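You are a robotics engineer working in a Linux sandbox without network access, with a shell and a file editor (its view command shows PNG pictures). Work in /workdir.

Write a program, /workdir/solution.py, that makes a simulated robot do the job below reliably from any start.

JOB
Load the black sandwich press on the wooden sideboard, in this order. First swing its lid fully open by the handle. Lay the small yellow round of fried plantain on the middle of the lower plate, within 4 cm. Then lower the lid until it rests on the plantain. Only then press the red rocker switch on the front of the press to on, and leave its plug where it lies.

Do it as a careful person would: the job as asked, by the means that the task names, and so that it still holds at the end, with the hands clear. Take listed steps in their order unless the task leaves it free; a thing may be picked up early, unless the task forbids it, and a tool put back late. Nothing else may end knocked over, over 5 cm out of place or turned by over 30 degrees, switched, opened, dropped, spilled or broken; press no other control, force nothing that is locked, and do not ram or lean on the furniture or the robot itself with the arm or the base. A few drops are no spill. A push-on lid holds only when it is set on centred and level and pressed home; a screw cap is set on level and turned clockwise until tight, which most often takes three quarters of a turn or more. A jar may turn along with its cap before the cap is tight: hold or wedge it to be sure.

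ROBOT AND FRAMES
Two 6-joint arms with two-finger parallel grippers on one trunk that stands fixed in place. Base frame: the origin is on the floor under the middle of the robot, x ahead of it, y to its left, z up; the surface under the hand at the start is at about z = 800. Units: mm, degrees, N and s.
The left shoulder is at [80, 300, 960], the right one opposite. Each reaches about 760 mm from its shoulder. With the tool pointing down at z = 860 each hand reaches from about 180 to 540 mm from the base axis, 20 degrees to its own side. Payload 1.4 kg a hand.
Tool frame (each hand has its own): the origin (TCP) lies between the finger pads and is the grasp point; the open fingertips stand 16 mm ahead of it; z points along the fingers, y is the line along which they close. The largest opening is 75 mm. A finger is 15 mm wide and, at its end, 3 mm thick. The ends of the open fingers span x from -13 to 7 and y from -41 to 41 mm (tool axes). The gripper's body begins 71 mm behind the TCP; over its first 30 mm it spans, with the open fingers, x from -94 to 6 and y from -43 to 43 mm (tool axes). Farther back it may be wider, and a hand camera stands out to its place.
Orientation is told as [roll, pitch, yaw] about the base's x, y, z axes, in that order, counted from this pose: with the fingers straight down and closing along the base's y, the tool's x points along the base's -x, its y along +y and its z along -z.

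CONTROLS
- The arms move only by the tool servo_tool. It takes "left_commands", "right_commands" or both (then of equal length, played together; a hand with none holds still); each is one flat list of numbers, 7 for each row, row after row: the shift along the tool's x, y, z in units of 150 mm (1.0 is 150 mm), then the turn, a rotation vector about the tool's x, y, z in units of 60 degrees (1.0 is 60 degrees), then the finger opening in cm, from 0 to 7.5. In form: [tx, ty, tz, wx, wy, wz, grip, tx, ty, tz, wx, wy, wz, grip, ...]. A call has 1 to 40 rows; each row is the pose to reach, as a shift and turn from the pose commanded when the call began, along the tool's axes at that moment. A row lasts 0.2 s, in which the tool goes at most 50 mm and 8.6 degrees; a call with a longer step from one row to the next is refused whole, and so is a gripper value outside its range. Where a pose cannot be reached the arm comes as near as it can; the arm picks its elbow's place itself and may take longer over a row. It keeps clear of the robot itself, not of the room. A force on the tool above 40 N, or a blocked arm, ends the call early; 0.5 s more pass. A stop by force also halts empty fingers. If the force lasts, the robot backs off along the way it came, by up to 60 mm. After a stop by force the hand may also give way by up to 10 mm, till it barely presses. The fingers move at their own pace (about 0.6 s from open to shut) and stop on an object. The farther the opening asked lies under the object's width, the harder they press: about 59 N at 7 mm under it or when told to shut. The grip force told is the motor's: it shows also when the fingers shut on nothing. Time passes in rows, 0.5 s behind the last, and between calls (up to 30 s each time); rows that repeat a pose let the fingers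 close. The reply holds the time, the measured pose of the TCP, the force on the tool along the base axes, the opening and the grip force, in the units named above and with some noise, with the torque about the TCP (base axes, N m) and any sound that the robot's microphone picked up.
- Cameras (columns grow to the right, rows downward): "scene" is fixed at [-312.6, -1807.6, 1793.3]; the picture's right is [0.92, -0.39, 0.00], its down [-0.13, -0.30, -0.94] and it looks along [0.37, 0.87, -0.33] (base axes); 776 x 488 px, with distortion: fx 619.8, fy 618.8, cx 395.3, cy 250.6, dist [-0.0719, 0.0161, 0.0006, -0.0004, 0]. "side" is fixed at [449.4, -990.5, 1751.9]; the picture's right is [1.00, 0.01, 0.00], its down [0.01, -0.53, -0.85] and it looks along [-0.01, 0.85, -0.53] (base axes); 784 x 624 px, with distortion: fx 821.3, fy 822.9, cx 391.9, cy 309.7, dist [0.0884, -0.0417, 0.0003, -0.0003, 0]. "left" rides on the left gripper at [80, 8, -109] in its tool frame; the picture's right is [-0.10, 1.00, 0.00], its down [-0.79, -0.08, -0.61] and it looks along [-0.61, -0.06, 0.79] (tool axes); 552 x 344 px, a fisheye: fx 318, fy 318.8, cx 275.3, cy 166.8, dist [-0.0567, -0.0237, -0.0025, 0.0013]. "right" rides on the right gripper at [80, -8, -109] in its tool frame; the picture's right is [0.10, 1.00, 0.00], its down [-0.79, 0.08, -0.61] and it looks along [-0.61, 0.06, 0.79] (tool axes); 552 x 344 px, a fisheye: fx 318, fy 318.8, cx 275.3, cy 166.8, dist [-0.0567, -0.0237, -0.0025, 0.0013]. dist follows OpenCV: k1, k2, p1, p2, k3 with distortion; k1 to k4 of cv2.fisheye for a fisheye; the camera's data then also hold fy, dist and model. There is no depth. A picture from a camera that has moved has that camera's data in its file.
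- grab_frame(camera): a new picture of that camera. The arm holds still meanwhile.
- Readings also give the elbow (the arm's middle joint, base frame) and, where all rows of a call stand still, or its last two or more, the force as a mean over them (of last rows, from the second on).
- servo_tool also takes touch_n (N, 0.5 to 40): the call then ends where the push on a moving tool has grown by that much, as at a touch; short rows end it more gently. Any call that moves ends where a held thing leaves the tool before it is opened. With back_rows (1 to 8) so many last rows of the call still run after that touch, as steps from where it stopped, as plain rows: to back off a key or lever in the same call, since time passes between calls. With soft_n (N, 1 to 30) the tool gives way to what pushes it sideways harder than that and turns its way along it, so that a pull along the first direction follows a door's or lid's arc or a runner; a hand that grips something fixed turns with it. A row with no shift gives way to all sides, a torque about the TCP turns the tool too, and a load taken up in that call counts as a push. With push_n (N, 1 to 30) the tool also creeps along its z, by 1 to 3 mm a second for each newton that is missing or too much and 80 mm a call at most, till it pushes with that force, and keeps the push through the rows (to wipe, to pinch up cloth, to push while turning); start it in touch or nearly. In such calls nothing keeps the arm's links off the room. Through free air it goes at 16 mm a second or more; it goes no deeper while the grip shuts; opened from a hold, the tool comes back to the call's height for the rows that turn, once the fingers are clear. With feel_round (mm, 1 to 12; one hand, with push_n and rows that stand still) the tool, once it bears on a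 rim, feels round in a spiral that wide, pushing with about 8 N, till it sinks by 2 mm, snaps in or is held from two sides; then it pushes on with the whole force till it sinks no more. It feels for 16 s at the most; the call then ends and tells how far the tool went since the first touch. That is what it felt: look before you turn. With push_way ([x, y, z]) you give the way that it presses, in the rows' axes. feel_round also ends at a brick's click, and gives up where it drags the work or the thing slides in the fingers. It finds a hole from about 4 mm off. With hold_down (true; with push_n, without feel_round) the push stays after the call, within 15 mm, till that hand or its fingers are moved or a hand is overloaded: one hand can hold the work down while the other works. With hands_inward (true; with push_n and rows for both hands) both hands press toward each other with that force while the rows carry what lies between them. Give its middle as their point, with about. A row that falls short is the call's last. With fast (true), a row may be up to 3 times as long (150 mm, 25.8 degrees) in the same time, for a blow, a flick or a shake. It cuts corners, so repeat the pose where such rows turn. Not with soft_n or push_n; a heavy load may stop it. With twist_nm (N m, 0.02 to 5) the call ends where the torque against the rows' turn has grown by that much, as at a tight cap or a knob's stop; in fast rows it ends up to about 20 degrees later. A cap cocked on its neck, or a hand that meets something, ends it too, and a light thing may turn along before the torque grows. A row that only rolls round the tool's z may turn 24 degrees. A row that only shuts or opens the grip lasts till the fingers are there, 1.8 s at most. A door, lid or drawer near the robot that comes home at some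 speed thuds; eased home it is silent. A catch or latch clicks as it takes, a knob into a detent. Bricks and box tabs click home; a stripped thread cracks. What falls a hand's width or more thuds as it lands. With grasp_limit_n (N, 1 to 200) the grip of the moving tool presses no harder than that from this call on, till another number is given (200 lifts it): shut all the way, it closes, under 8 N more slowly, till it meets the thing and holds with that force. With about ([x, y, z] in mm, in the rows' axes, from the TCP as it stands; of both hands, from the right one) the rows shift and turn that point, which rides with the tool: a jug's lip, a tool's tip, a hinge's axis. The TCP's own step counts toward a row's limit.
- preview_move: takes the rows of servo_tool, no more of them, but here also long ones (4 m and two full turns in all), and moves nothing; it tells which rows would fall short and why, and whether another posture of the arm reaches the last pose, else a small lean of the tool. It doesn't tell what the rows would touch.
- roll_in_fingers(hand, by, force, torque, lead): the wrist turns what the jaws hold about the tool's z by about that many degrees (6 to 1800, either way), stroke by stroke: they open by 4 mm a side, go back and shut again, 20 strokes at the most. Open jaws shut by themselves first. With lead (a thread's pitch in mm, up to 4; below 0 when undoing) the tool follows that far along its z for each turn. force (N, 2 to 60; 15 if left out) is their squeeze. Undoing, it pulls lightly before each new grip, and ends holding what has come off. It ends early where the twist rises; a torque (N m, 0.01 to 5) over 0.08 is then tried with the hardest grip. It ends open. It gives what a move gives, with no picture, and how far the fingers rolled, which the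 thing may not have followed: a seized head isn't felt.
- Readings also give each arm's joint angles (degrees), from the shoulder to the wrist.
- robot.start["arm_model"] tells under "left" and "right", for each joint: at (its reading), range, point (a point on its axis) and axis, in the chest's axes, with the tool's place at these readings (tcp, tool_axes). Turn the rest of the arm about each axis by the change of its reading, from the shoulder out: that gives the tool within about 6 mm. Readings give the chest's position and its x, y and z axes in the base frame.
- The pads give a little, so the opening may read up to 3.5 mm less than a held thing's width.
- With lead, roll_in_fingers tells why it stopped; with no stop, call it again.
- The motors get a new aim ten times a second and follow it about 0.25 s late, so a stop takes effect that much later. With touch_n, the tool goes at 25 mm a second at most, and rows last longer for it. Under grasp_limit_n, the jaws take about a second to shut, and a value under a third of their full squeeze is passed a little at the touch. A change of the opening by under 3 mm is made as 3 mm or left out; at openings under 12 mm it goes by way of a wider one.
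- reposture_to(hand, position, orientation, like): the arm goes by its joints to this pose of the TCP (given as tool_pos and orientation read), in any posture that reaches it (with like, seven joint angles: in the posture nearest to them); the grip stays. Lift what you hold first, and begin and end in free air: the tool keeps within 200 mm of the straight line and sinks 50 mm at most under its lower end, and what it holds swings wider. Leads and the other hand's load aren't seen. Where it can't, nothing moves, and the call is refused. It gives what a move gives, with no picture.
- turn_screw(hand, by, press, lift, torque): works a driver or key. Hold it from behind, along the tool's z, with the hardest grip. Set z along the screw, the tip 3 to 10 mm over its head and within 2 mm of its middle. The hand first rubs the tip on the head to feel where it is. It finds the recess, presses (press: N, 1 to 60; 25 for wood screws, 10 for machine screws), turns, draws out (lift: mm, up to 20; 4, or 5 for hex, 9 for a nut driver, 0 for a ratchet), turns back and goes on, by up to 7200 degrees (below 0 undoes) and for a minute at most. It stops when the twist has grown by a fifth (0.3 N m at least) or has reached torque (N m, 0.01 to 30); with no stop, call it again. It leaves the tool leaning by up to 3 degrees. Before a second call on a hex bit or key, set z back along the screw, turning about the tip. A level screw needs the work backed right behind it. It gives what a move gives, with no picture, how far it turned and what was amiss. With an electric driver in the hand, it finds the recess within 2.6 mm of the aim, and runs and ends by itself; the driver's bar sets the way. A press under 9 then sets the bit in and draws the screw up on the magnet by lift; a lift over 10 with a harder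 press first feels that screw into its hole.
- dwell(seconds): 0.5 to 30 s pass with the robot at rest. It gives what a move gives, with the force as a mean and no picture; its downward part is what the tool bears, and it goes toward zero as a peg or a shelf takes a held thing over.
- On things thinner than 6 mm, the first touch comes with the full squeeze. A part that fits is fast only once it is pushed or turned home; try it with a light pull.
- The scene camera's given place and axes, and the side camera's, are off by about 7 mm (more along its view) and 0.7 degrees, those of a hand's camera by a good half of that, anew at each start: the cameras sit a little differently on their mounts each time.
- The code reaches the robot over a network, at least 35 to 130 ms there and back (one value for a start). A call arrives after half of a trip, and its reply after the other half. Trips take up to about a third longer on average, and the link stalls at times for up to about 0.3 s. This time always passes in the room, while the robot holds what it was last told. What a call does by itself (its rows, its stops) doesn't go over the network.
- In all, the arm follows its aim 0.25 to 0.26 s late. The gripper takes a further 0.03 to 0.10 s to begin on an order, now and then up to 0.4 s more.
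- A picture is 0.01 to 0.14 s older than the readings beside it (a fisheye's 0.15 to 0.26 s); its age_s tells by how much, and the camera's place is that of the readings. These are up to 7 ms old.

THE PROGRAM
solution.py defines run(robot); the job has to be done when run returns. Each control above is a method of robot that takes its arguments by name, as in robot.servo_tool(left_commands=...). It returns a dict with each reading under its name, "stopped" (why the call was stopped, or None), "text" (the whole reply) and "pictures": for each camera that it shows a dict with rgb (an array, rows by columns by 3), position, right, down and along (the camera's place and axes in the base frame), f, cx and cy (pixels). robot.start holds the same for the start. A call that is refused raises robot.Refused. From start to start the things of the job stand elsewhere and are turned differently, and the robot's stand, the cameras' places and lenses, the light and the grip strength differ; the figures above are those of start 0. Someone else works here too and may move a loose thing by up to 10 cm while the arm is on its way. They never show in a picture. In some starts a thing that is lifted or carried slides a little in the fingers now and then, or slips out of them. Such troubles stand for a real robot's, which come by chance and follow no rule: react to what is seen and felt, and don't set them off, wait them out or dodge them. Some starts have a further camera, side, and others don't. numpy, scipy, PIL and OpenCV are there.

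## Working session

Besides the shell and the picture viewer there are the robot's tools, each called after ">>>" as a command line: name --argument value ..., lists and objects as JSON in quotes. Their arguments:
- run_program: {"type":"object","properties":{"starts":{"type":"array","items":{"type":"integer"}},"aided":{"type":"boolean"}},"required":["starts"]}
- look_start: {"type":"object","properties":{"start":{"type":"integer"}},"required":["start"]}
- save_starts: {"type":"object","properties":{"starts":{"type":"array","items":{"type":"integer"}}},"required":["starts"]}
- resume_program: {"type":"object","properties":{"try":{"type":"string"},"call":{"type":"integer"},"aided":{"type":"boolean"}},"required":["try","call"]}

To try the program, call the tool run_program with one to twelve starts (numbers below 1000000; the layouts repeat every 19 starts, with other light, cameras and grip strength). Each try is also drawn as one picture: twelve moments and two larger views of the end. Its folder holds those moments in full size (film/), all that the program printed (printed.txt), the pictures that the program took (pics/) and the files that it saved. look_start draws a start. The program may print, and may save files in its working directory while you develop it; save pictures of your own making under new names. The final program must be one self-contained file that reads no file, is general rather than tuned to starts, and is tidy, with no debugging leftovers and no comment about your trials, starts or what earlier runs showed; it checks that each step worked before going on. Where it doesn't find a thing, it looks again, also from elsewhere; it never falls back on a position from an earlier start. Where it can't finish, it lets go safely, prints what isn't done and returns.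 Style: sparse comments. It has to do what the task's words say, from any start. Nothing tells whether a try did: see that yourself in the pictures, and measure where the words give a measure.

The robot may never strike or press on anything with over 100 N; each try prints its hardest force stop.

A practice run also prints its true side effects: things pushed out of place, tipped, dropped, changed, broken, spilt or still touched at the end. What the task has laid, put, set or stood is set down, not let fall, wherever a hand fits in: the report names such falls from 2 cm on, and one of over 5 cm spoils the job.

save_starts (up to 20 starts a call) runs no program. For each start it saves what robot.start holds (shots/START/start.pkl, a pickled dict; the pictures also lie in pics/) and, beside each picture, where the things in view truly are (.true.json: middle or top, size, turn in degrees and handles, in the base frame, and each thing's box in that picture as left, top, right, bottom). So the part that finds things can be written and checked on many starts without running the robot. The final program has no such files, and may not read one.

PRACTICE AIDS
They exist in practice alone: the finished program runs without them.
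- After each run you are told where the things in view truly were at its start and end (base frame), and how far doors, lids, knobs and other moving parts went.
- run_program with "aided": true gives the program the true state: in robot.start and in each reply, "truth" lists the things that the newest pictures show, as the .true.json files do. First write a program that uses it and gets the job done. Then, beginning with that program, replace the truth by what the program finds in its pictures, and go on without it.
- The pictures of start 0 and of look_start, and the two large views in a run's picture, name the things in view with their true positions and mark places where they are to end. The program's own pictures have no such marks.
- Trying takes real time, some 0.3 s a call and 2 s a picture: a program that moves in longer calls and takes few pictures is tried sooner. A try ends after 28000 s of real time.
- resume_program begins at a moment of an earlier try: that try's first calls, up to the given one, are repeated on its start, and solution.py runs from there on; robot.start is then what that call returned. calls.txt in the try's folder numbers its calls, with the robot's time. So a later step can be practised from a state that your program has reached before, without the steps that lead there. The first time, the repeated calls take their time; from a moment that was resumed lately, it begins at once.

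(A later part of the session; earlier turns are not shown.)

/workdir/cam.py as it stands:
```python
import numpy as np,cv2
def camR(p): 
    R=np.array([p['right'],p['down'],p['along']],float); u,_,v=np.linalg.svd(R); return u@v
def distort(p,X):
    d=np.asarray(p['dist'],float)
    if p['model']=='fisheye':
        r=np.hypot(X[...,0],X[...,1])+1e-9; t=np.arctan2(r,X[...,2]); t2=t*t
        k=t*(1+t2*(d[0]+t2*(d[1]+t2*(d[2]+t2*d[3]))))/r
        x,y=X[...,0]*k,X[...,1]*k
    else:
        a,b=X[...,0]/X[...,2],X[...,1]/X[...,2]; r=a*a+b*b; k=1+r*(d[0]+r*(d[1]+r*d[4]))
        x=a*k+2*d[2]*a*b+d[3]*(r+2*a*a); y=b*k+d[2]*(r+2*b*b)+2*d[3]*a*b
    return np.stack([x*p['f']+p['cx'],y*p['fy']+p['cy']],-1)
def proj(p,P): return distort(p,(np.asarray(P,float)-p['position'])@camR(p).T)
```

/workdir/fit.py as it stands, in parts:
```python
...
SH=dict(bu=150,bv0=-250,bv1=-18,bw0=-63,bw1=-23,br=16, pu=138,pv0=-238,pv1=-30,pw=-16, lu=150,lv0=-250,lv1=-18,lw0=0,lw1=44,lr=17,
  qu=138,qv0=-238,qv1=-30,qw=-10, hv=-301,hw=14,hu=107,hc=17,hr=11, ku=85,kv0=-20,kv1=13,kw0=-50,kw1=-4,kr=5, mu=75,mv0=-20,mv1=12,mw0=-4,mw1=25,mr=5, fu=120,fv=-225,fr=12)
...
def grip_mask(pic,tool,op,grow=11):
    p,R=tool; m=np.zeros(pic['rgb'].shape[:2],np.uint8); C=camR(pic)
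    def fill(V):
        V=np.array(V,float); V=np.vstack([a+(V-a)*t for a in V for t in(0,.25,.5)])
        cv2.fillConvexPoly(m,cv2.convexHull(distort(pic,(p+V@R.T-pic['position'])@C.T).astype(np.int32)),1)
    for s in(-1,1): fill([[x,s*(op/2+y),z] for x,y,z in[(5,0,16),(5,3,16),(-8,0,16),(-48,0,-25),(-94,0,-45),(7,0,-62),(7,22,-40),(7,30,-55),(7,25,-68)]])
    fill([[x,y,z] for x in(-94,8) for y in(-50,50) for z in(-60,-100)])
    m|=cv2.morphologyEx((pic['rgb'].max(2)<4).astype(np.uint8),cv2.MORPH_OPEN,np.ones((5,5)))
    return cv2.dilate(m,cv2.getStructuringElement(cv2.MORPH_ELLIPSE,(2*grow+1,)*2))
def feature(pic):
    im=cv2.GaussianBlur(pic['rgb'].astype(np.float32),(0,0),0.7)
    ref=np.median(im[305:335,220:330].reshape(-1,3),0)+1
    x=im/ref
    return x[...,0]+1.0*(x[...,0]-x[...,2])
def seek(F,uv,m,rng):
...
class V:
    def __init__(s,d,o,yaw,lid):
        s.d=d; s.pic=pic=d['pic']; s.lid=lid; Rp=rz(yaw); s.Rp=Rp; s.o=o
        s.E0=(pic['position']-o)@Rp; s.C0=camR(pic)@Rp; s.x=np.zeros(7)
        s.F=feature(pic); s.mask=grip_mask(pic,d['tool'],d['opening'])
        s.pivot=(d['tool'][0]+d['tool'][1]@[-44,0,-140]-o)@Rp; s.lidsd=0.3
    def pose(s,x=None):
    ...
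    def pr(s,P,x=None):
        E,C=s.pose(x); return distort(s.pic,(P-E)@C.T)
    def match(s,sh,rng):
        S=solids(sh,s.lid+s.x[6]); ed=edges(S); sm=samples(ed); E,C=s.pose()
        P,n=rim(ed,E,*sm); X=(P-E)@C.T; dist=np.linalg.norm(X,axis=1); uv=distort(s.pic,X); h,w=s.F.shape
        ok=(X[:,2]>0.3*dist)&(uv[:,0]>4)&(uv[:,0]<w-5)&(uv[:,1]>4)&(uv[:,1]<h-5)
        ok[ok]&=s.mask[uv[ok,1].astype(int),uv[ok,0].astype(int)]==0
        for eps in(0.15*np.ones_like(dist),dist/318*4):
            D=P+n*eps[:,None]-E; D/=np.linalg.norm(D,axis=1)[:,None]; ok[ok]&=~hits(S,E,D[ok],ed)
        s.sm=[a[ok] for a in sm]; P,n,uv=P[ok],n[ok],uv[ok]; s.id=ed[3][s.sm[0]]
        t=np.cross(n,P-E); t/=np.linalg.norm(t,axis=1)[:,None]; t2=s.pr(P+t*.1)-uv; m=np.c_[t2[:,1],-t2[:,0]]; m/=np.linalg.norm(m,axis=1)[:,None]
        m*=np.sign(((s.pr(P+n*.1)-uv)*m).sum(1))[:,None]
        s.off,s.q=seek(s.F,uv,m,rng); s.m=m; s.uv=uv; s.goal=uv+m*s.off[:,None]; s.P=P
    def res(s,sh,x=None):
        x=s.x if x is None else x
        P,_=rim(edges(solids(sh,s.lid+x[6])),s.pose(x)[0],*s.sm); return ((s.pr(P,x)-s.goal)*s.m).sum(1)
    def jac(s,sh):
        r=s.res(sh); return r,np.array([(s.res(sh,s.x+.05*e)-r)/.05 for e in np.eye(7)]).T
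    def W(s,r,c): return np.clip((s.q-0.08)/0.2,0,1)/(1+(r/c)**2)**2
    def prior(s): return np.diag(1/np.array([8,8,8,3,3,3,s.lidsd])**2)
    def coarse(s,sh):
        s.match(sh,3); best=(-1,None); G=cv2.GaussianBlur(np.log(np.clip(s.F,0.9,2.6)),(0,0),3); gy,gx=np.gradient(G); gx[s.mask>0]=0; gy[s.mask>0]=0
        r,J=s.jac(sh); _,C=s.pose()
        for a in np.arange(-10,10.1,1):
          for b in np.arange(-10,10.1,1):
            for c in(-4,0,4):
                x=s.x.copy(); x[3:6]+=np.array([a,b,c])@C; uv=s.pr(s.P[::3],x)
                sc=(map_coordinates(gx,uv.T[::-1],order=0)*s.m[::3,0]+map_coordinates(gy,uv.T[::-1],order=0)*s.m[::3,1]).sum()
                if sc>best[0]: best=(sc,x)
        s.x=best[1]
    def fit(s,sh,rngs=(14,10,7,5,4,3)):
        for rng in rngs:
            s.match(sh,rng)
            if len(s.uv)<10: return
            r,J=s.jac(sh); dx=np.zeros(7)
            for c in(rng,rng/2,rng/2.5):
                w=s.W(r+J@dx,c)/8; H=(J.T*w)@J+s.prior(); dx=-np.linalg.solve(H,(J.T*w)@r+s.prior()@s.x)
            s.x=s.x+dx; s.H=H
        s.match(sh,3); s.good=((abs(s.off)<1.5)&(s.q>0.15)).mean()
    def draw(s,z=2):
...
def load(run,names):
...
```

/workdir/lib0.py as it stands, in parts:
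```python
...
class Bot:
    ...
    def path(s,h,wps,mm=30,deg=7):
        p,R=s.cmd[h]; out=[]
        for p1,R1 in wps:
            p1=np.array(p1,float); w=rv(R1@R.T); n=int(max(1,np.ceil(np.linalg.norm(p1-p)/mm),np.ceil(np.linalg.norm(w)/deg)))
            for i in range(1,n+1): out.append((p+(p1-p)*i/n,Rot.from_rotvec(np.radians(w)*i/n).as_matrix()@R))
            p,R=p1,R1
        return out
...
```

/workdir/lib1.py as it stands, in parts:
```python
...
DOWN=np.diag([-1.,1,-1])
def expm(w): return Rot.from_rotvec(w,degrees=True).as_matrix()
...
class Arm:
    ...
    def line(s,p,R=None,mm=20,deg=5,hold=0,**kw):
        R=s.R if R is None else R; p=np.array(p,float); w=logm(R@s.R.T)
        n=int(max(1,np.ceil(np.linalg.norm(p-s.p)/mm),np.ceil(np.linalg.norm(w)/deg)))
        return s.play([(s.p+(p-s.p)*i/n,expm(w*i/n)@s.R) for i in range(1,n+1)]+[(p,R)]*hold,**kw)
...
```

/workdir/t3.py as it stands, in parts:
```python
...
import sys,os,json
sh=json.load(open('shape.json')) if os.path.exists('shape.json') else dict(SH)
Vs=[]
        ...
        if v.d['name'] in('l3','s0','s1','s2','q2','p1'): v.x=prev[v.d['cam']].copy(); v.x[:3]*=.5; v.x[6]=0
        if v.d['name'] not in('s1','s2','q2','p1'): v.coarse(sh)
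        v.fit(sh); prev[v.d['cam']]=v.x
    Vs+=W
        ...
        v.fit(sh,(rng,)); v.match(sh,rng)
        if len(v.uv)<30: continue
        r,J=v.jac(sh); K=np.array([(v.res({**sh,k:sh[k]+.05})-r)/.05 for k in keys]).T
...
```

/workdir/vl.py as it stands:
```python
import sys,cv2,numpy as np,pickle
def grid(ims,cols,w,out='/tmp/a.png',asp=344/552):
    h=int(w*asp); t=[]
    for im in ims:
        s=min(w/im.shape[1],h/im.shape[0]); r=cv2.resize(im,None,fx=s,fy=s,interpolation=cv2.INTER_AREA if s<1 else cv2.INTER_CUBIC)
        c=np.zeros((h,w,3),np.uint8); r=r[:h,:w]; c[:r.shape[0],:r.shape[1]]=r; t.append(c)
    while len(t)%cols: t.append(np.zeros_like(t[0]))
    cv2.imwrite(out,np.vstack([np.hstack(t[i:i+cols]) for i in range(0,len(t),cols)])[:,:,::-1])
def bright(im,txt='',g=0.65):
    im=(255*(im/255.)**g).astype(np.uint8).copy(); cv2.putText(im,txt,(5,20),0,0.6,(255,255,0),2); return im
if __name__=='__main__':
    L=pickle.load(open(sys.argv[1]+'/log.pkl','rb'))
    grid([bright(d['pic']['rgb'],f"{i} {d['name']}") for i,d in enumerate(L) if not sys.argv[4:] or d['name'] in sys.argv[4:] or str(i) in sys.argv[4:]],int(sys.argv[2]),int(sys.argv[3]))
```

View /tmp/a.png

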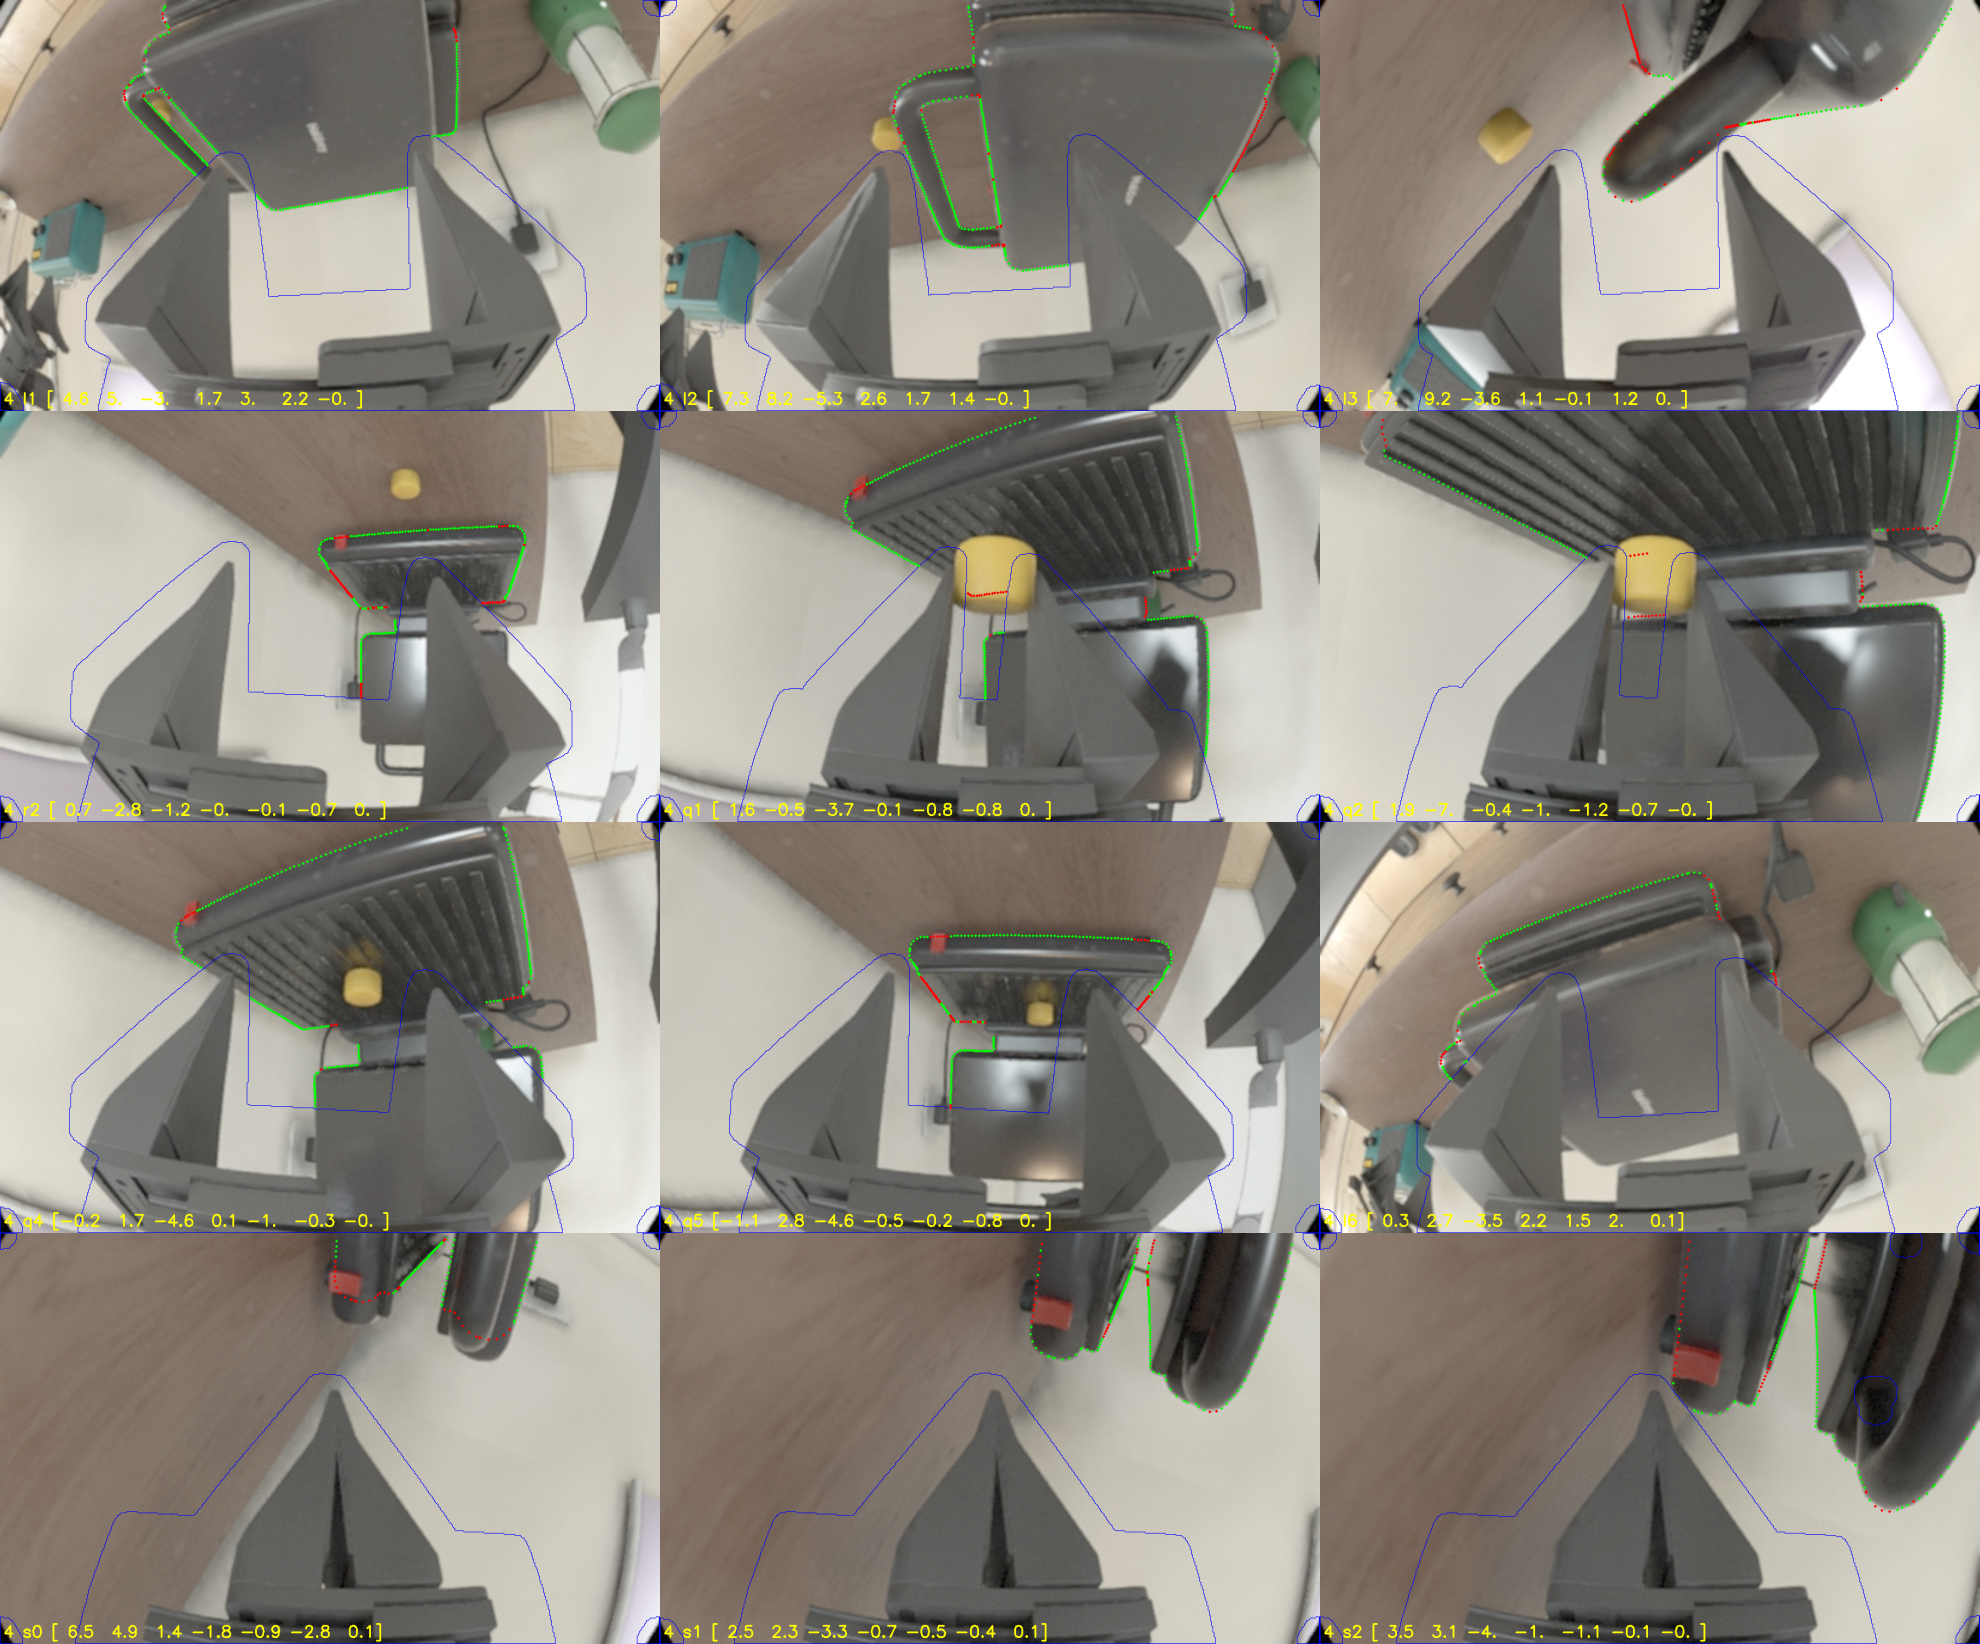

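```bash
cd /workdir && python3 - <<'E'
import re
s=open('fit.py').read()
s=s.replace("s.off,s.q=seek(s.F,uv,m,rng); s.m=m;","""dd=np.linalg.norm(uv[:,None]-uv[None],axis=2); s.den=1/np.exp(-(dd/3)**2).sum(1)
        s.off,s.q=seek(s.F,uv,m,rng); s.m=m;""")
s=s.replace("def W(s,r,c): return np.clip","def W(s,r,c): return 1.5*s.den*np.clip")
s=s.replace("return ((s.pr(P,x)-s.goal)*s.m).sum(1)","return ((s.pr(P,x)-s.goal)*s.m).sum(1)-sh['eb']*np.clip(s.q,0,1.3)")
s=s.replace("fu=120,","eb=0.3,fu=120,")
s=s.replace("*s.m[::3,0]+","*(s.m[::3,0]*s.den[::3])+").replace("*s.m[::3,1]).sum()","*(s.m[::3,1]*s.den[::3])).sum()")
s=s.replace("s.good=((abs(s.off)<1.5)&(s.q>0.15)).mean()","s.good=(((abs(s.off)<1.7)&(s.q>0.15))*s.den).sum()/(s.den.sum()+1e-9)")
s=s.replace("s.F=feature(pic); s.mask=grip_mask(pic,d['tool'],d['opening'])","""s.F=feature(pic); s.mask=grip_mask(pic,d['tool'],d['opening'])
        im=cv2.GaussianBlur(pic['rgb'].astype(np.float32),(0,0),1); s.mask|=cv2.dilate((im[...,0]>1.9*im[...,2]+15).astype(np.uint8),np.ones((9,9)))""")
s=s.replace("m|=cv2.morphologyEx((pic['rgb'].max(2)<4).astype(np.uint8),cv2.MORPH_OPEN,np.ones((5,5)))","yy,xx=np.indices(m.shape); m|=np.hypot(xx-pic['cx'],yy-pic['cy'])>312")
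open('fit.py','w').write(s)
s=open('t3.py').read()
s=s.replace("sh=json.load(open('shape.json')) if os.path.exists('shape.json') else dict(SH)","sh={**SH,**json.load(open('shape.json'))}")
s=s.replace("if v.d['name'] not in('s1','s2','q2','p1'): v.coarse(sh)\n        v.fit(sh); prev[v.d['cam']]=v.x","""c=[]; x0=v.x.copy()
        for k in range(4):
            v.x=x0.copy()
            if k==1: v.coarse(sh)
            if k>1: v.x[:6]+=np.random.randn(6)*[4,4,4,1,1,1]; v.coarse(sh)
            v.fit(sh); c.append((v.good,v.x))
        v.good,v.x=max(c,key=lambda c:c[0]); prev[v.d['cam']]=v.x""")
s=s.replace("if len(v.uv)<30: continue","if len(v.uv)<30 or v.good<.45: continue")
open('t3.py','w').write(s)
E
export OMP_NUM_THREADS=1; time python3 t3.py; cat > t4.py <<'E'
from fit import *
Vs=pickle.load(open('/tmp/Vs.pkl','rb'))
for cam in('left','right'):
  for v in Vs:
    if v.d['cam']!=cam: continue
    R=v.Rp.T@v.d['tool'][1]; p=(v.d['tool'][0]-v.o)@v.Rp; Q=expm(v.x[3:6]); dp=v.pivot+v.x[:3]+Q@(p-v.pivot)-p
    print(v.d['start'],v.d['name'],round(v.good,2),'wrist',v.x[:3],'rot',v.x[3:6],'toolrot',v.x[3:6]@R,'tcp',dp,'sd',np.sqrt(np.diag(np.linalg.inv(v.H)))[:6])
E
python3 t4.py | grep -v -E " (p1|q2|r1|l6) " | head -60
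```

```text
0 0.837
1 0.821
2 0.819
3 0.827
4 0.831
5 0.829
6 0.827
7 0.826
{'bu': (149.7, 0.3), 'bv0': (-248.6, 0.5), 'bv1': (-21.1, 1.0), 'bw0': (-61.1, 0.7), 'bw1': (-27.3, 0.7), 'br': (14.5, 0.8), 'pu': (137.5, 0.5), 'pv0': (-236.7, 0.7), 'pv1': (-32.2, 1.1), 'pw': (-17.9, 0.6), 'lu': (150.1, 0.5), 'lv0': (-247.8, 0.5), 'lv1': (-21.6, 0.6), 'lw0': (4.7, 0.9), 'lw1': (46.5, 0.7), 'lr': (19.2, 0.8), 'qu': (135.9, 0.7), 'qv0': (-237.7, 1.0), 'qv1': (-31.2, 2.0), 'qw': (-4.8, 0.6), 'hv': (-301.3, 0.4), 'hw': (14.4, 0.5), 'hu': (105.1, 0.5), 'hc': (19.9, 0.7), 'hr': (9.9, 0.1), 'ku': (88.1, 0.7), 'kv0': (-20.7, 2.9), 'kv1': (12.7, 1.2), 'kw0': (-56.6, 2.2), 'kw1': (-7.8, 1.3), 'kr': (1.5, 3.2), 'mu': (76.2, 0.7), 'mv0': (-22.7, 3.0), 'mv1': (10.0, 1.1), 'mw0': (1.0, 2.9), 'mw1': (22.3, 1.6), 'mr': (8.6, 2.9), 'eb': (-0.1, 0.3)}
15 l1 0.94 wrist [ 1.8 -1.5 -5.4] rot [ 4.7  3.5 -2.5] toolrot [-2.2  4.4  4. ] tcp [-7.   9.4 -7. ] sd [2.3 4.1 2.4 0.5 0.4 0.4]
15 l2 0.85 wrist [ 2.7  1.  -5.7] rot [ 4.6  3.4 -3. ] toolrot [-3.2  3.6  4.4] tcp [-5.8 12.6 -5.6] sd [1.5 2.6 2.1 0.5 0.3 0.3]
15 l3 0.47 wrist [ 7.2  7.5 -2.4] rot [2.8 6.1 0.7] toolrot [1.5 5.2 4. ] tcp [-2.6 12.8 -9.6] sd [3.6 3.1 2.7 1.  0.3 1.7]
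18 l1 0.96 wrist [-12.6   2.6   9.1] rot [-3.2 -2.2  2. ] toolrot [ 1.4 -2.8 -3.1] tcp [-6.8 -4.4 10.9] sd [3.7 3.8 2.4 0.5 0.4 0.5]
18 l2 0.76 wrist [-13.8  -3.1   3.6] rot [-4.  -1.5  2.6] toolrot [ 2.8 -1.6 -3.7] tcp [ -9.8 -12.8   4.2] sd [1.6 3.3 2.2 0.5 0.3 0.3]
18 l3 0.84 wrist [-15.   -1.9  -1.8] rot [-6.5 -2.2  0.8] toolrot [ 1.3 -1.3 -6.7] tcp [-12.6 -10.   -4.8] sd [2.1 1.5 2.2 0.5 0.3 0.5]
7 l1 0.94 wrist [ 7.7  1.1 -0.9] rot [ 2.   1.9 -0.1] toolrot [-1.3  2.3  0.8] tcp [ 3.   6.  -1.9] sd [2.3 4.4 2.2 0.5 0.4 0.4]
7 l2 0.84 wrist [ 7.8  2.9 -3.3] rot [ 2.  1. -1.] toolrot [-1.4  1.1  1.6] tcp [ 5.3  7.8 -3.3] sd [1.4 2.5 1.9 0.4 0.3 0.3]
7 l3 0.81 wrist [ 7.3 -0.2  0.9] rot [1.2 0.5 0.3] toolrot [-0.5  0.6  1.1] tcp [6.2 2.1 1.4] sd [2.  1.4 2.1 0.5 0.4 0.6]
16 l1 0.98 wrist [-6.7 -3.7  5.7] rot [ 3.5 -1.8 -4.5] toolrot [-1.2 -1.1  5.7] tcp [-2.3  2.7  6.5] sd [2.6 3.8 2.3 0.5 0.4 0.4]
16 l2 0.85 wrist [-6.1 -6.4  4.6] rot [ 2.4 -1.9 -5.2] toolrot [-0.6 -1.8  5.7] tcp [-1.1 -0.9  5. ] sd [1.6 2.9 2.2 0.5 0.3 0.3]
16 l3 0.72 wrist [-5.6 -8.4  5.7] rot [ 3.6  0.  -1.4] toolrot [-0.7 -0.9  3.7] tcp [-4.  -5.9  9.8] sd [5.8 2.8 3.2 0.9 0.4 0.6]
4 l1 0.9 wrist [ 4.1  4.5 -2.3] rot [1.8 3.  2.2] toolrot [-2.1  3.3 -1.4] tcp [-3.4 10.  -3.7] sd [3.2 4.1 2.2 0.5 0.4 0.6]
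4 l2 0.82 wrist [ 7.   7.8 -4.4] rot [2.6 1.7 1.4] toolrot [-2.9  1.8 -0.4] tcp [ 2.4 14.7 -4.4] sd [1.4 2.7 2.1 0.5 0.3 0.3]
4 l3 0.59 wrist [ 5.8  8.2 -4.5] rot [ 1.4 -0.2  1.1] toolrot [-1.5  0.6  0.7] tcp [ 4.7 12.2 -2.6] sd [1.6 1.2 2.2 0.5 0.5 0.6]
15 r2 0.53 wrist [1.3 0.6 0.3] rot [-0.6 -0.9  1.3] toolrot [ 0.1  0.2 -1.7] tcp [ 2.6 -0.5  0.2] sd [7.1 5.8 6.5 0.6 0.8 0.6]
15 q1 0.92 wrist [ 0.2  4.6 -1.7] rot [-0.3 -0.5 -0.2] toolrot [ 0.6 -0.1 -0.2] tcp [ 1.5  3.7 -1.7] sd [3.1 1.7 2.4 0.4 0.4 0.4]
15 q4 0.94 wrist [-1.6  6.8 -3.1] rot [ 0.1 -0.5  0.1] toolrot [ 0.3 -0.4 -0.2] tcp [-0.3  7.1 -2.9] sd [2.6 1.4 2.1 0.3 0.4 0.3]
15 q5 0.83 wrist [-3.2  5.2 -3. ] rot [-0.3 -0.6  0.3] toolrot [ 0.3  0.2 -0.6] tcp [-2.   4.5 -3.1] sd [5.5 2.6 3.4 0.5 0.5 0.5]
15 s0 0.86 wrist [1.  6.2 2. ] rot [-0.4 -1.5 -0.3] toolrot [-0.  -0.9 -1.3] tcp [3.2 5.8 0.9] sd [3.9 2.4 4.4 0.9 0.9 0.9]
15 s1 0.91 wrist [ 0.8  2.3 -1.4] rot [-0.5 -0.9 -0.2] toolrot [ 0.2 -0.6 -0.8] tcp [ 2.3  1.8 -2.6] sd [3.6 2.3 1.9 0.4 0.5 0.7]
15 s2 0.79 wrist [ 4.9  3.3 -0.3] rot [-0.7 -0.3  0.2] toolrot [ 0.6 -0.1 -0.6] tcp [ 4.9  2.5 -2. ] sd [2.7 1.2 1.3 0.3 0.4 0.6]
18 r2 0.82 wrist [-0.7 -7.4  4. ] rot [ 1.5  0.7 -0.4] toolrot [-0.8 -1.1  1.1] tcp [-2.1 -3.9  5. ] sd [6.  3.1 4.4 0.5 0.5 0.5]
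18 q1 0.92 wrist [ 2.9 -7.6  0.3] rot [-0.4  1.5  0. ] toolrot [-0.8  1.3  0.5] tcp [-0.8 -8.7 -0.6] sd [3.3 1.6 2.6 0.4 0.4 0.4]
18 q4 0.95 wrist [ 2.3 -5.8 -0.1] rot [-0.2  1.5  0.3] toolrot [-1.1  1.1  0.2] tcp [-1.7 -6.2 -0.7] sd [2.6 1.4 2.3 0.4 0.3 0.3]
18 q5 0.82 wrist [-0.1 -8.   1.9] rot [ 1.5  0.7 -0.6] toolrot [-0.4 -1.3  1.1] tcp [-1.4 -4.5  3.1] sd [5.6 2.8 3.6 0.5 0.5 0.5]
18 s0 0.86 wrist [ 0.5 -7.8  0.8] rot [ 0.9  0.5 -0.3] toolrot [-0.8 -0.   0.7] tcp [ 0.7 -6.7  3. ] sd [6.2 2.8 4.5 0.8 0.7 1.2]
18 s1 0.82 wrist [  0.3 -10.5   0.3] rot [ 0.8  0.9 -0.7] toolrot [-0.7 -0.2  1.2] tcp [ 0.9 -9.4  2.6] sd [4.3 3.  2.  0.3 0.6 0.9]
18 s2 0.9 wrist [  3.7 -12.6  -1.5] rot [0.5 1.  0.3] toolrot [-0.4  0.7  0.8] tcp [  2.1 -12.2   0.1] sd [2.9 1.6 1.3 0.3 0.4 0.6]
7 r2 0.91 wrist [-0.8 -0.2 -0.4] rot [-0.9  2.7  1.1] toolrot [-2.4  1.8  0.4] tcp [-8.2 -2.  -1.6] sd [6.6 5.2 6.  0.6 0.6 0.6]
7 q1 0.92 wrist [ 2.4 -5.5 -1. ] rot [-3.2  1.6  0. ] toolrot [ 0.7  3.5 -0.5] tcp [ -1.6 -13.2  -3.5] sd [3.4 1.6 2.8 0.5 0.5 0.4]
7 q4 0.97 wrist [ 1.6 -1.9 -1.4] rot [-3.1  1.8  0.8] toolrot [ 0.2  3.5 -1. ] tcp [-3.1 -9.3 -3.1] sd [2.6 1.5 2.7 0.4 0.3 0.3]
7 q5 0.82 wrist [-0.4 -2.2 -0.3] rot [-1.9  2.9  0.3] toolrot [-2.2  2.4  1.3] tcp [-7.7 -6.7 -2.1] sd [6.  2.9 4.3 0.5 0.5 0.5]
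7 s0 0.92 wrist [ 4.4 -0.3 -4.9] rot [-1.2  1.1  0.2] toolrot [1.5 0.5 0.5] tcp [ 2.7 -1.6 -7.7] sd [4.  3.1 4.3 0.7 1.1 0.8]
7 s1 0.86 wrist [ 8.1 -2.1 -4.2] rot [-2.1  2.1  0.1] toolrot [2.7 0.7 1.1] tcp [ 5.5 -4.3 -9. ] sd [3.4 1.8 2.5 0.5 0.8 0.8]
7 s2 0.95 wrist [ 6.9 -1.1 -3.8] rot [-2.8  1.7 -0.3] toolrot [ 3.2 -0.   0.7] tcp [  5.8  -4.2 -10.3] sd [3.9 1.3 1.4 0.3 0.5 0.8]
16 r2 0.85 wrist [-1.  -3.5  0.3] rot [-2.9 -0.8  0.1] toolrot [ 1.4  2.3 -1.2] tcp [  1.  -10.4  -1.4] sd [7.1 5.2 6.3 0.6 0.8 0.6]
16 q1 0.89 wrist [-9.9 -0.8  6. ] rot [-1.2 -3.1 -0.8] toolrot [ 3.1 -0.8 -1.2] tcp [-1.9 -4.2  6.9] sd [3.5 1.9 2.9 0.5 0.5 0.4]
16 q4 0.93 wrist [-11.2   3.2   2.5] rot [-0.6 -3.4 -0.1] toolrot [ 2.8 -1.5 -1.5] tcp [-2.6  1.7  3.6] sd [3.2 1.8 2.3 0.4 0.5 0.3]
16 q5 0.76 wrist [-1.6  3.2 -0.4] rot [-2.3 -2.4 -0.2] toolrot [ 2.4  1.9 -1.5] tcp [ 4.5 -2.5 -1.8] sd [6.2 3.1 3.9 0.5 0.6 0.5]
16 s0 0.77 wrist [-1.8  6.5 -2.4] rot [-2.1 -3.2  0.9] toolrot [ 1.6 -0.7 -3.5] tcp [-0.2  3.8 -8.6] sd [6.4 2.7 2.4 0.4 0.5 1.3]
16 s1 0.8 wrist [-4.8  5.  -0.2] rot [-3.  -2.7  0.1] toolrot [ 2.6 -1.2 -2.9] tcp [-2.1  1.7 -8.2] sd [3.6 2.4 1.8 0.3 0.4 0.7]
16 s2 0.75 wrist [-6.5  7.5  0.2] rot [-2.5 -2.9 -0.7] toolrot [ 2.1 -2.  -2.7] tcp [-1.7  4.9 -6.7] sd [3.1 1.4 1.2 0.3 0.4 0.7]
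4 r2 0.8 wrist [ 0.2 -2.4 -0.2] rot [-0.2 -0.2 -0.7] toolrot [0.6 0.1 0.4] tcp [ 1.2 -3.  -0.2] sd [6.4 3.7 5.2 0.5 0.6 0.5]
4 q1 0.91 wrist [ 1.6  0.3 -2.9] rot [-0.3 -0.7 -0.9] toolrot [ 1.1 -0.2  0.3] tcp [ 3.9 -0.9 -2.8] sd [3.3 1.6 2.5 0.4 0.4 0.4]
4 q4 0.92 wrist [-0.4  2.5 -4.1] rot [-0.1 -1.  -0.4] toolrot [ 0.9 -0.5 -0.1] tcp [ 2.1  2.1 -3.8] sd [2.8 1.5 2.1 0.3 0.4 0.3]
4 q5 0.82 wrist [-0.6  2.8 -3.4] rot [-0.7 -0.2 -0.8] toolrot [0.7 0.6 0.4] tcp [ 0.5  1.  -3.9] sd [5.6 2.7 3.4 0.5 0.5 0.5]
4 s0 0.8 wrist [  0.1   2.5 -11.4] rot [ 0.9 -1.3 -0.2] toolrot [-1.1 -0.7 -0.9] tcp [ 1.9  3.5 -9.9] sd [6.7 2.7 2.6 0.4 0.6 1.3]
4 s1 0.84 wrist [ 3.3  2.4 -3. ] rot [-0.8 -0.5 -0.3] toolrot [ 0.7 -0.5 -0.4] tcp [ 4.4  1.7 -5. ] sd [3.5 2.5 1.8 0.3 0.5 0.7]
4 s2 0.77 wrist [ 3.   3.4 -3.3] rot [-1.1 -0.7 -0.4] toolrot [ 1.  -0.8 -0.6] tcp [ 4.8  2.5 -6.1] sd [3.  1.6 1.3 0.3 0.5 0.6]
real	2m14.116s
user	2m8.366s
sys	0m5.671s
```

```bash
cd /workdir && cat > t5.py <<'E'
from fit import *
from vl import *
from cam import proj
L=pickle.load(open('runs/009_start4/log.pkl','rb')); D={d['name']:d for d in L if d['cam']!='scene'}
ims=[]
for n in('p2','s0','p5','l3'):
    d=D[n]; pic=d['pic']; z=3; im=cv2.resize(bright(pic['rgb'],'',0.5),None,fx=z,fy=z,interpolation=cv2.INTER_CUBIC); p,R=d['tool']; op=d['opening']
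    print(n,op,(pic['position']-p)@R)
    for s in(-1,1):
        for x,y,zz in[(7,0,16),(-8,0,16),(0,0,0),(7,0,0),(7,0,-20),(7,0,-40),(7,0,-60),(-48,0,-25),(-94,0,-45),(7,22,-40),(7,30,-55)]:
            u=(proj(pic,p+R@[x,s*(op/2+y),zz])+.5)*z; cv2.circle(im,tuple(u.astype(int)),3,(255,0,0),-1)
            if s>0: cv2.putText(im,f'{x},{y},{zz}',tuple(u.astype(int)+[5,0]),0,.5,(0,0,255),1)
    ims.append(im[300:,150:1500])
grid(ims,2,1000,asp=732/1350)
E
python3 t5.py
```

```text
p2 75.0 [  79.4   -7.7 -109.9]
s0 0.0 [  80.2   -6.7 -110. ]
p5 28.3 [  79.3   -7.9 -110.1]
l3 65.1 [  80.3    7.9 -109.5]
```

View /tmp/a.png

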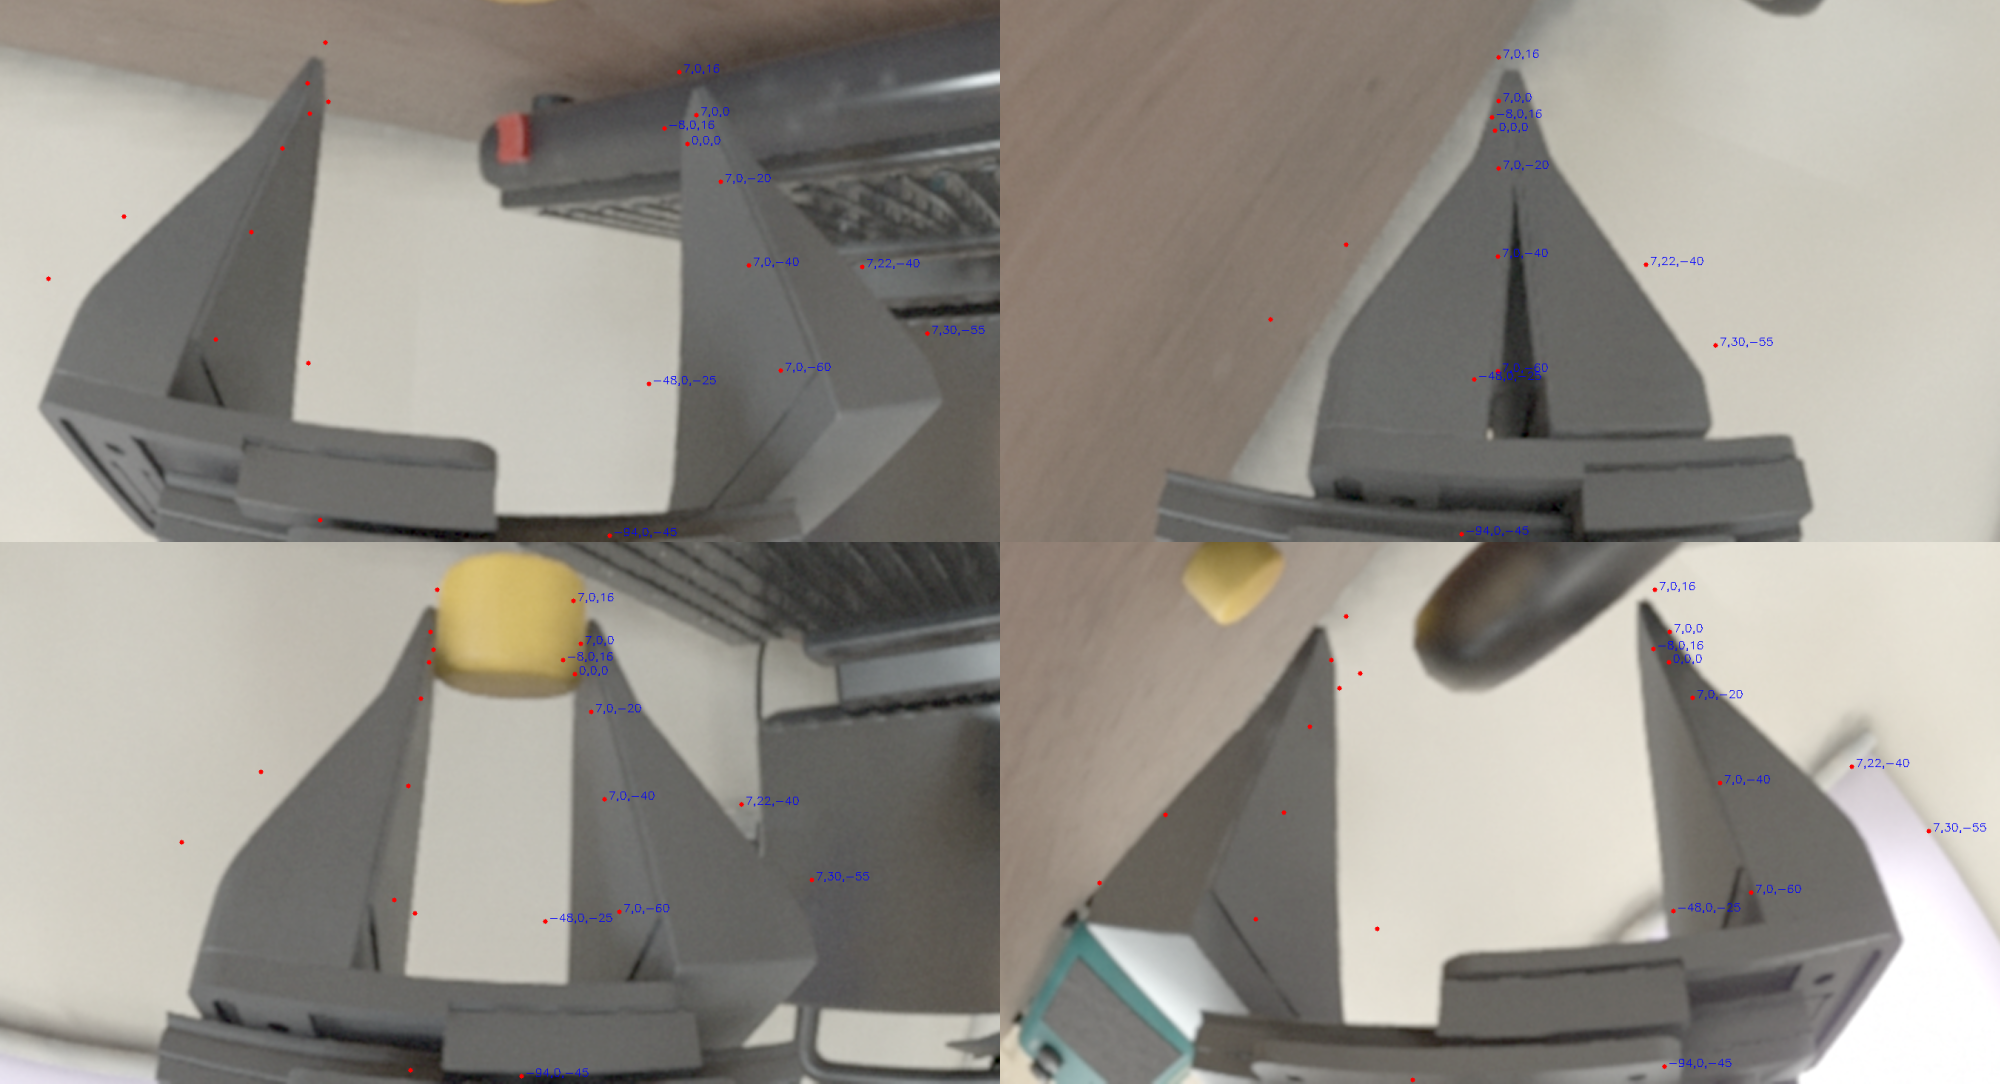

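```bash
cd /workdir && cat > t6.py <<'E'
from fit import *
from vl import *
from lib1 import DOWN,Rot
import glob,json
groups=[]
def mount(st,h):
    pic=st['pictures'][h]; R=Rot.from_euler('xyz',st[h+'_orientation'],degrees=True).as_matrix()@DOWN
    return (pic['position']-np.array(st[h+'_tool_pos']))@R,camR(pic)@R
M={'left':[],'right':[]}
for f in sorted(glob.glob('shots/*/start.pkl')):
    st=pickle.load(open(f,'rb')); n=f.split('/')[1]
    for h in M:
        M[h].append(mount(st,h)); P=[(st['pictures'][h],75.,'st')]
        for g in glob.glob(f'runs/009_start{n}/log.pkl'):
            P+=[(d['pic'],d['opening'],d['name']) for d in pickle.load(open(g,'rb')) if d['cam']==h and d['name'] in('l1','l2','l3','r1','p1','p2','s0','s1','p5')]
        groups.append(dict(n=n,h=h,P=[(p,op,nm,feature(p)) for p,op,nm in P],x=np.zeros(6)))
N={}
for h in M:
    N[h]=np.mean([m[0] for m in M[h]],0),Rot.from_matrix([m[1] for m in M[h]]).mean().as_matrix()
    print(h,N[h][0].round(2).tolist(),np.std([m[0] for m in M[h]],0).round(2).tolist(),N[h][1].round(4).tolist())
V0=np.array([[-75,5,-50],[-45,3,-25],[-8,0,14],[4,0,16],[4,3,16],[5,6,-15],[6,21,-55],[6,22,-68]],float)
SD=np.array([[8,4,8],[8,4,8],[4,1,4],[2,.5,1],[2,1,1],[3,3,5],[3,4,5],[3,4,5]],float)
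def pts(V,op,g,x,pic):
    K=[];F=[];S=[]
    for s in(-1,1):
        for k,n in enumerate((4,14,5,2,12,16,4)):
            if op<12 and k<3: continue
            if 12<op<50 and k in(2,3): continue
            for f in (np.arange(n)+.5)/n: K.append(k);F.append(f);S.append(s)
    K,F,S=np.array(K),np.array(F)[:,None],np.array(S); out=[]
    for e in(0,.01):
        P=V[K]+(F+e)*(V[K+1]-V[K]); P[:,1]=S*(P[:,1]+op/2)
        out.append(distort(pic,(P-N[g['h']][0]-x[:3])@(N[g['h']][1]@expm(x[3:]).T).T))
    t=out[1]-out[0]; t/=np.linalg.norm(t,axis=1)[:,None]
    return out[0],np.c_[t[:,1],-t[:,0]]*S[:,None]
V=V0.copy(); Pr=np.diag(1/np.array([2.5,2.5,2.5,.3,.3,.3])**2)
for it,rng in enumerate((14,14,12,10,8,6,5,4,4,3,3,3,3,3)):
    H=np.diag(1/SD.ravel()**2); G=((V-V0)/SD**2).ravel(); keep=[]
    for g in groups:
        A=Pr.copy(); b=Pr@g['x']; B=np.zeros((6,V.size)); gd=[]
        for pic,op,nm,F in g['P']:
            uv,m=pts(V,op,g,g['x'],pic); off,q=seek(F,uv,m,rng); r=-off; gd.append(((abs(off)<1.5)&(q>.15)).mean())
            J=np.array([((pts(V,op,g,g['x']+.01*e,pic)[0]-uv)*m).sum(1)/.01 for e in np.eye(6)]).T
            K=np.array([((pts(V+.01*e.reshape(V.shape),op,g,g['x'],pic)[0]-uv)*m).sum(1)/.01 for e in np.eye(V.size)]).T
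            w=np.clip((q-.1)/.4,0,1)/(1+(r/(rng*.7))**2)**2/4
            A+=(J.T*w)@J; b+=(J.T*w)@r; B+=(J.T*w)@K; H+=(K.T*w)@K; G+=(K.T*w)@r
        H-=B.T@np.linalg.solve(A,B); G-=B.T@np.linalg.solve(A,b); keep.append((A,b,B)); g['good']=np.mean(gd)
    dV=-np.linalg.solve(H,G)*(it>0); V+=dV.reshape(V.shape)
    for g,(A,b,B) in zip(groups,keep): g['x']=g['x']-np.linalg.solve(A,b+B@dV)
print(V.round(1).tolist()); X=np.array([g['x'] for g in groups]); print(X.mean(0),X.std(0),np.sort([g['good'] for g in groups]).round(2).tolist()[::5])
for g in groups:
    if len(g['P'])>1: print(g['n'],g['h'],g['x'],round(g['good'],2))
pickle.dump((V,N,{(g['n'],g['h']):g['x'] for g in groups}),open('finger.pkl','wb'))
ims=[]
for g in groups:
    for pic,op,nm,F in g['P']:
        if (g['n'],nm) in(('4','p2'),('4','s0'),('7','l3'),('16','l1'),('3','st'),('15','p5'),('18','s1'),('18','l3')):
            im=cv2.resize(bright(pic['rgb'],'',.5),None,fx=2,fy=2); uv,m=pts(V,op,g,g['x'],pic)
            for u,k in zip(uv,m): cv2.line(im,tuple(((u+.5)*2).astype(int)),tuple(((u+.5+3*k)*2).astype(int)),(255,0,0),1)
            ims.append(im[150:,100:1000])
grid(ims,3,660,asp=.6)
E
export OMP_NUM_THREADS=1; time python3 t6.py
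```

```text
left [80.04, 8.08, -109.17] [0.59, 0.6, 0.34] [[-0.0973, 0.9953, -0.0004], [-0.7871, -0.0772, -0.6119], [-0.6091, -0.0592, 0.7909]]
right [80.17, -7.89, -110.5] [0.15, 0.15, 0.21] [[0.0976, 0.9952, -0.0003], [-0.7872, 0.077, -0.6119], [-0.609, 0.0599, 0.7909]]
[[-72.0, 4.6, -53.5], [-39.7, 1.3, -24.4], [-6.9, -0.5, 12.0], [4.8, 0.0, 15.5], [6.8, 1.9, 13.9], [8.0, 6.3, -14.9], [7.9, 22.2, -53.3], [5.3, 23.5, -67.4]]
[-0.2  0.1  0.3 -0.   0.   0. ] [2.9 2.2 2.6 0.1 0.1 0.1] [0.04, 0.25, 0.37, 0.47, 0.51, 0.61, 0.64, 0.67, 0.71, 0.72, 0.77, 0.83]
15 left [ 2.2 -1.3 -1.   0.  -0.1  0. ] 0.71
15 right [-5.   3.9  7.5 -0.   0.   0.1] 0.72
16 left [-1.8 -0.2 -0.7 -0.3 -0.   0.1] 0.7
16 right [ 1.2 -0.2 -0.2  0.3 -0.1  0.1] 0.69
18 left [ 1.  -2.8 -1.8  0.1  0.2  0. ] 0.65
18 right [-1.1 -0.5 -1.2  0.2 -0.  -0.1] 0.79
4 left [-1.   3.5  0.9 -0.   0.2 -0.3] 0.62
4 right [-2.5 -0.1  7.3  0.1 -0.1  0.5] 0.74
7 left [-6.4  0.5  4.8  0.1 -0.1 -0.2] 0.72
7 right [ 1.   1.4 -4.9 -0.6 -0.1  0.5] 0.65
real	0m16.733s
user	0m16.179s
sys	0m0.414s
```

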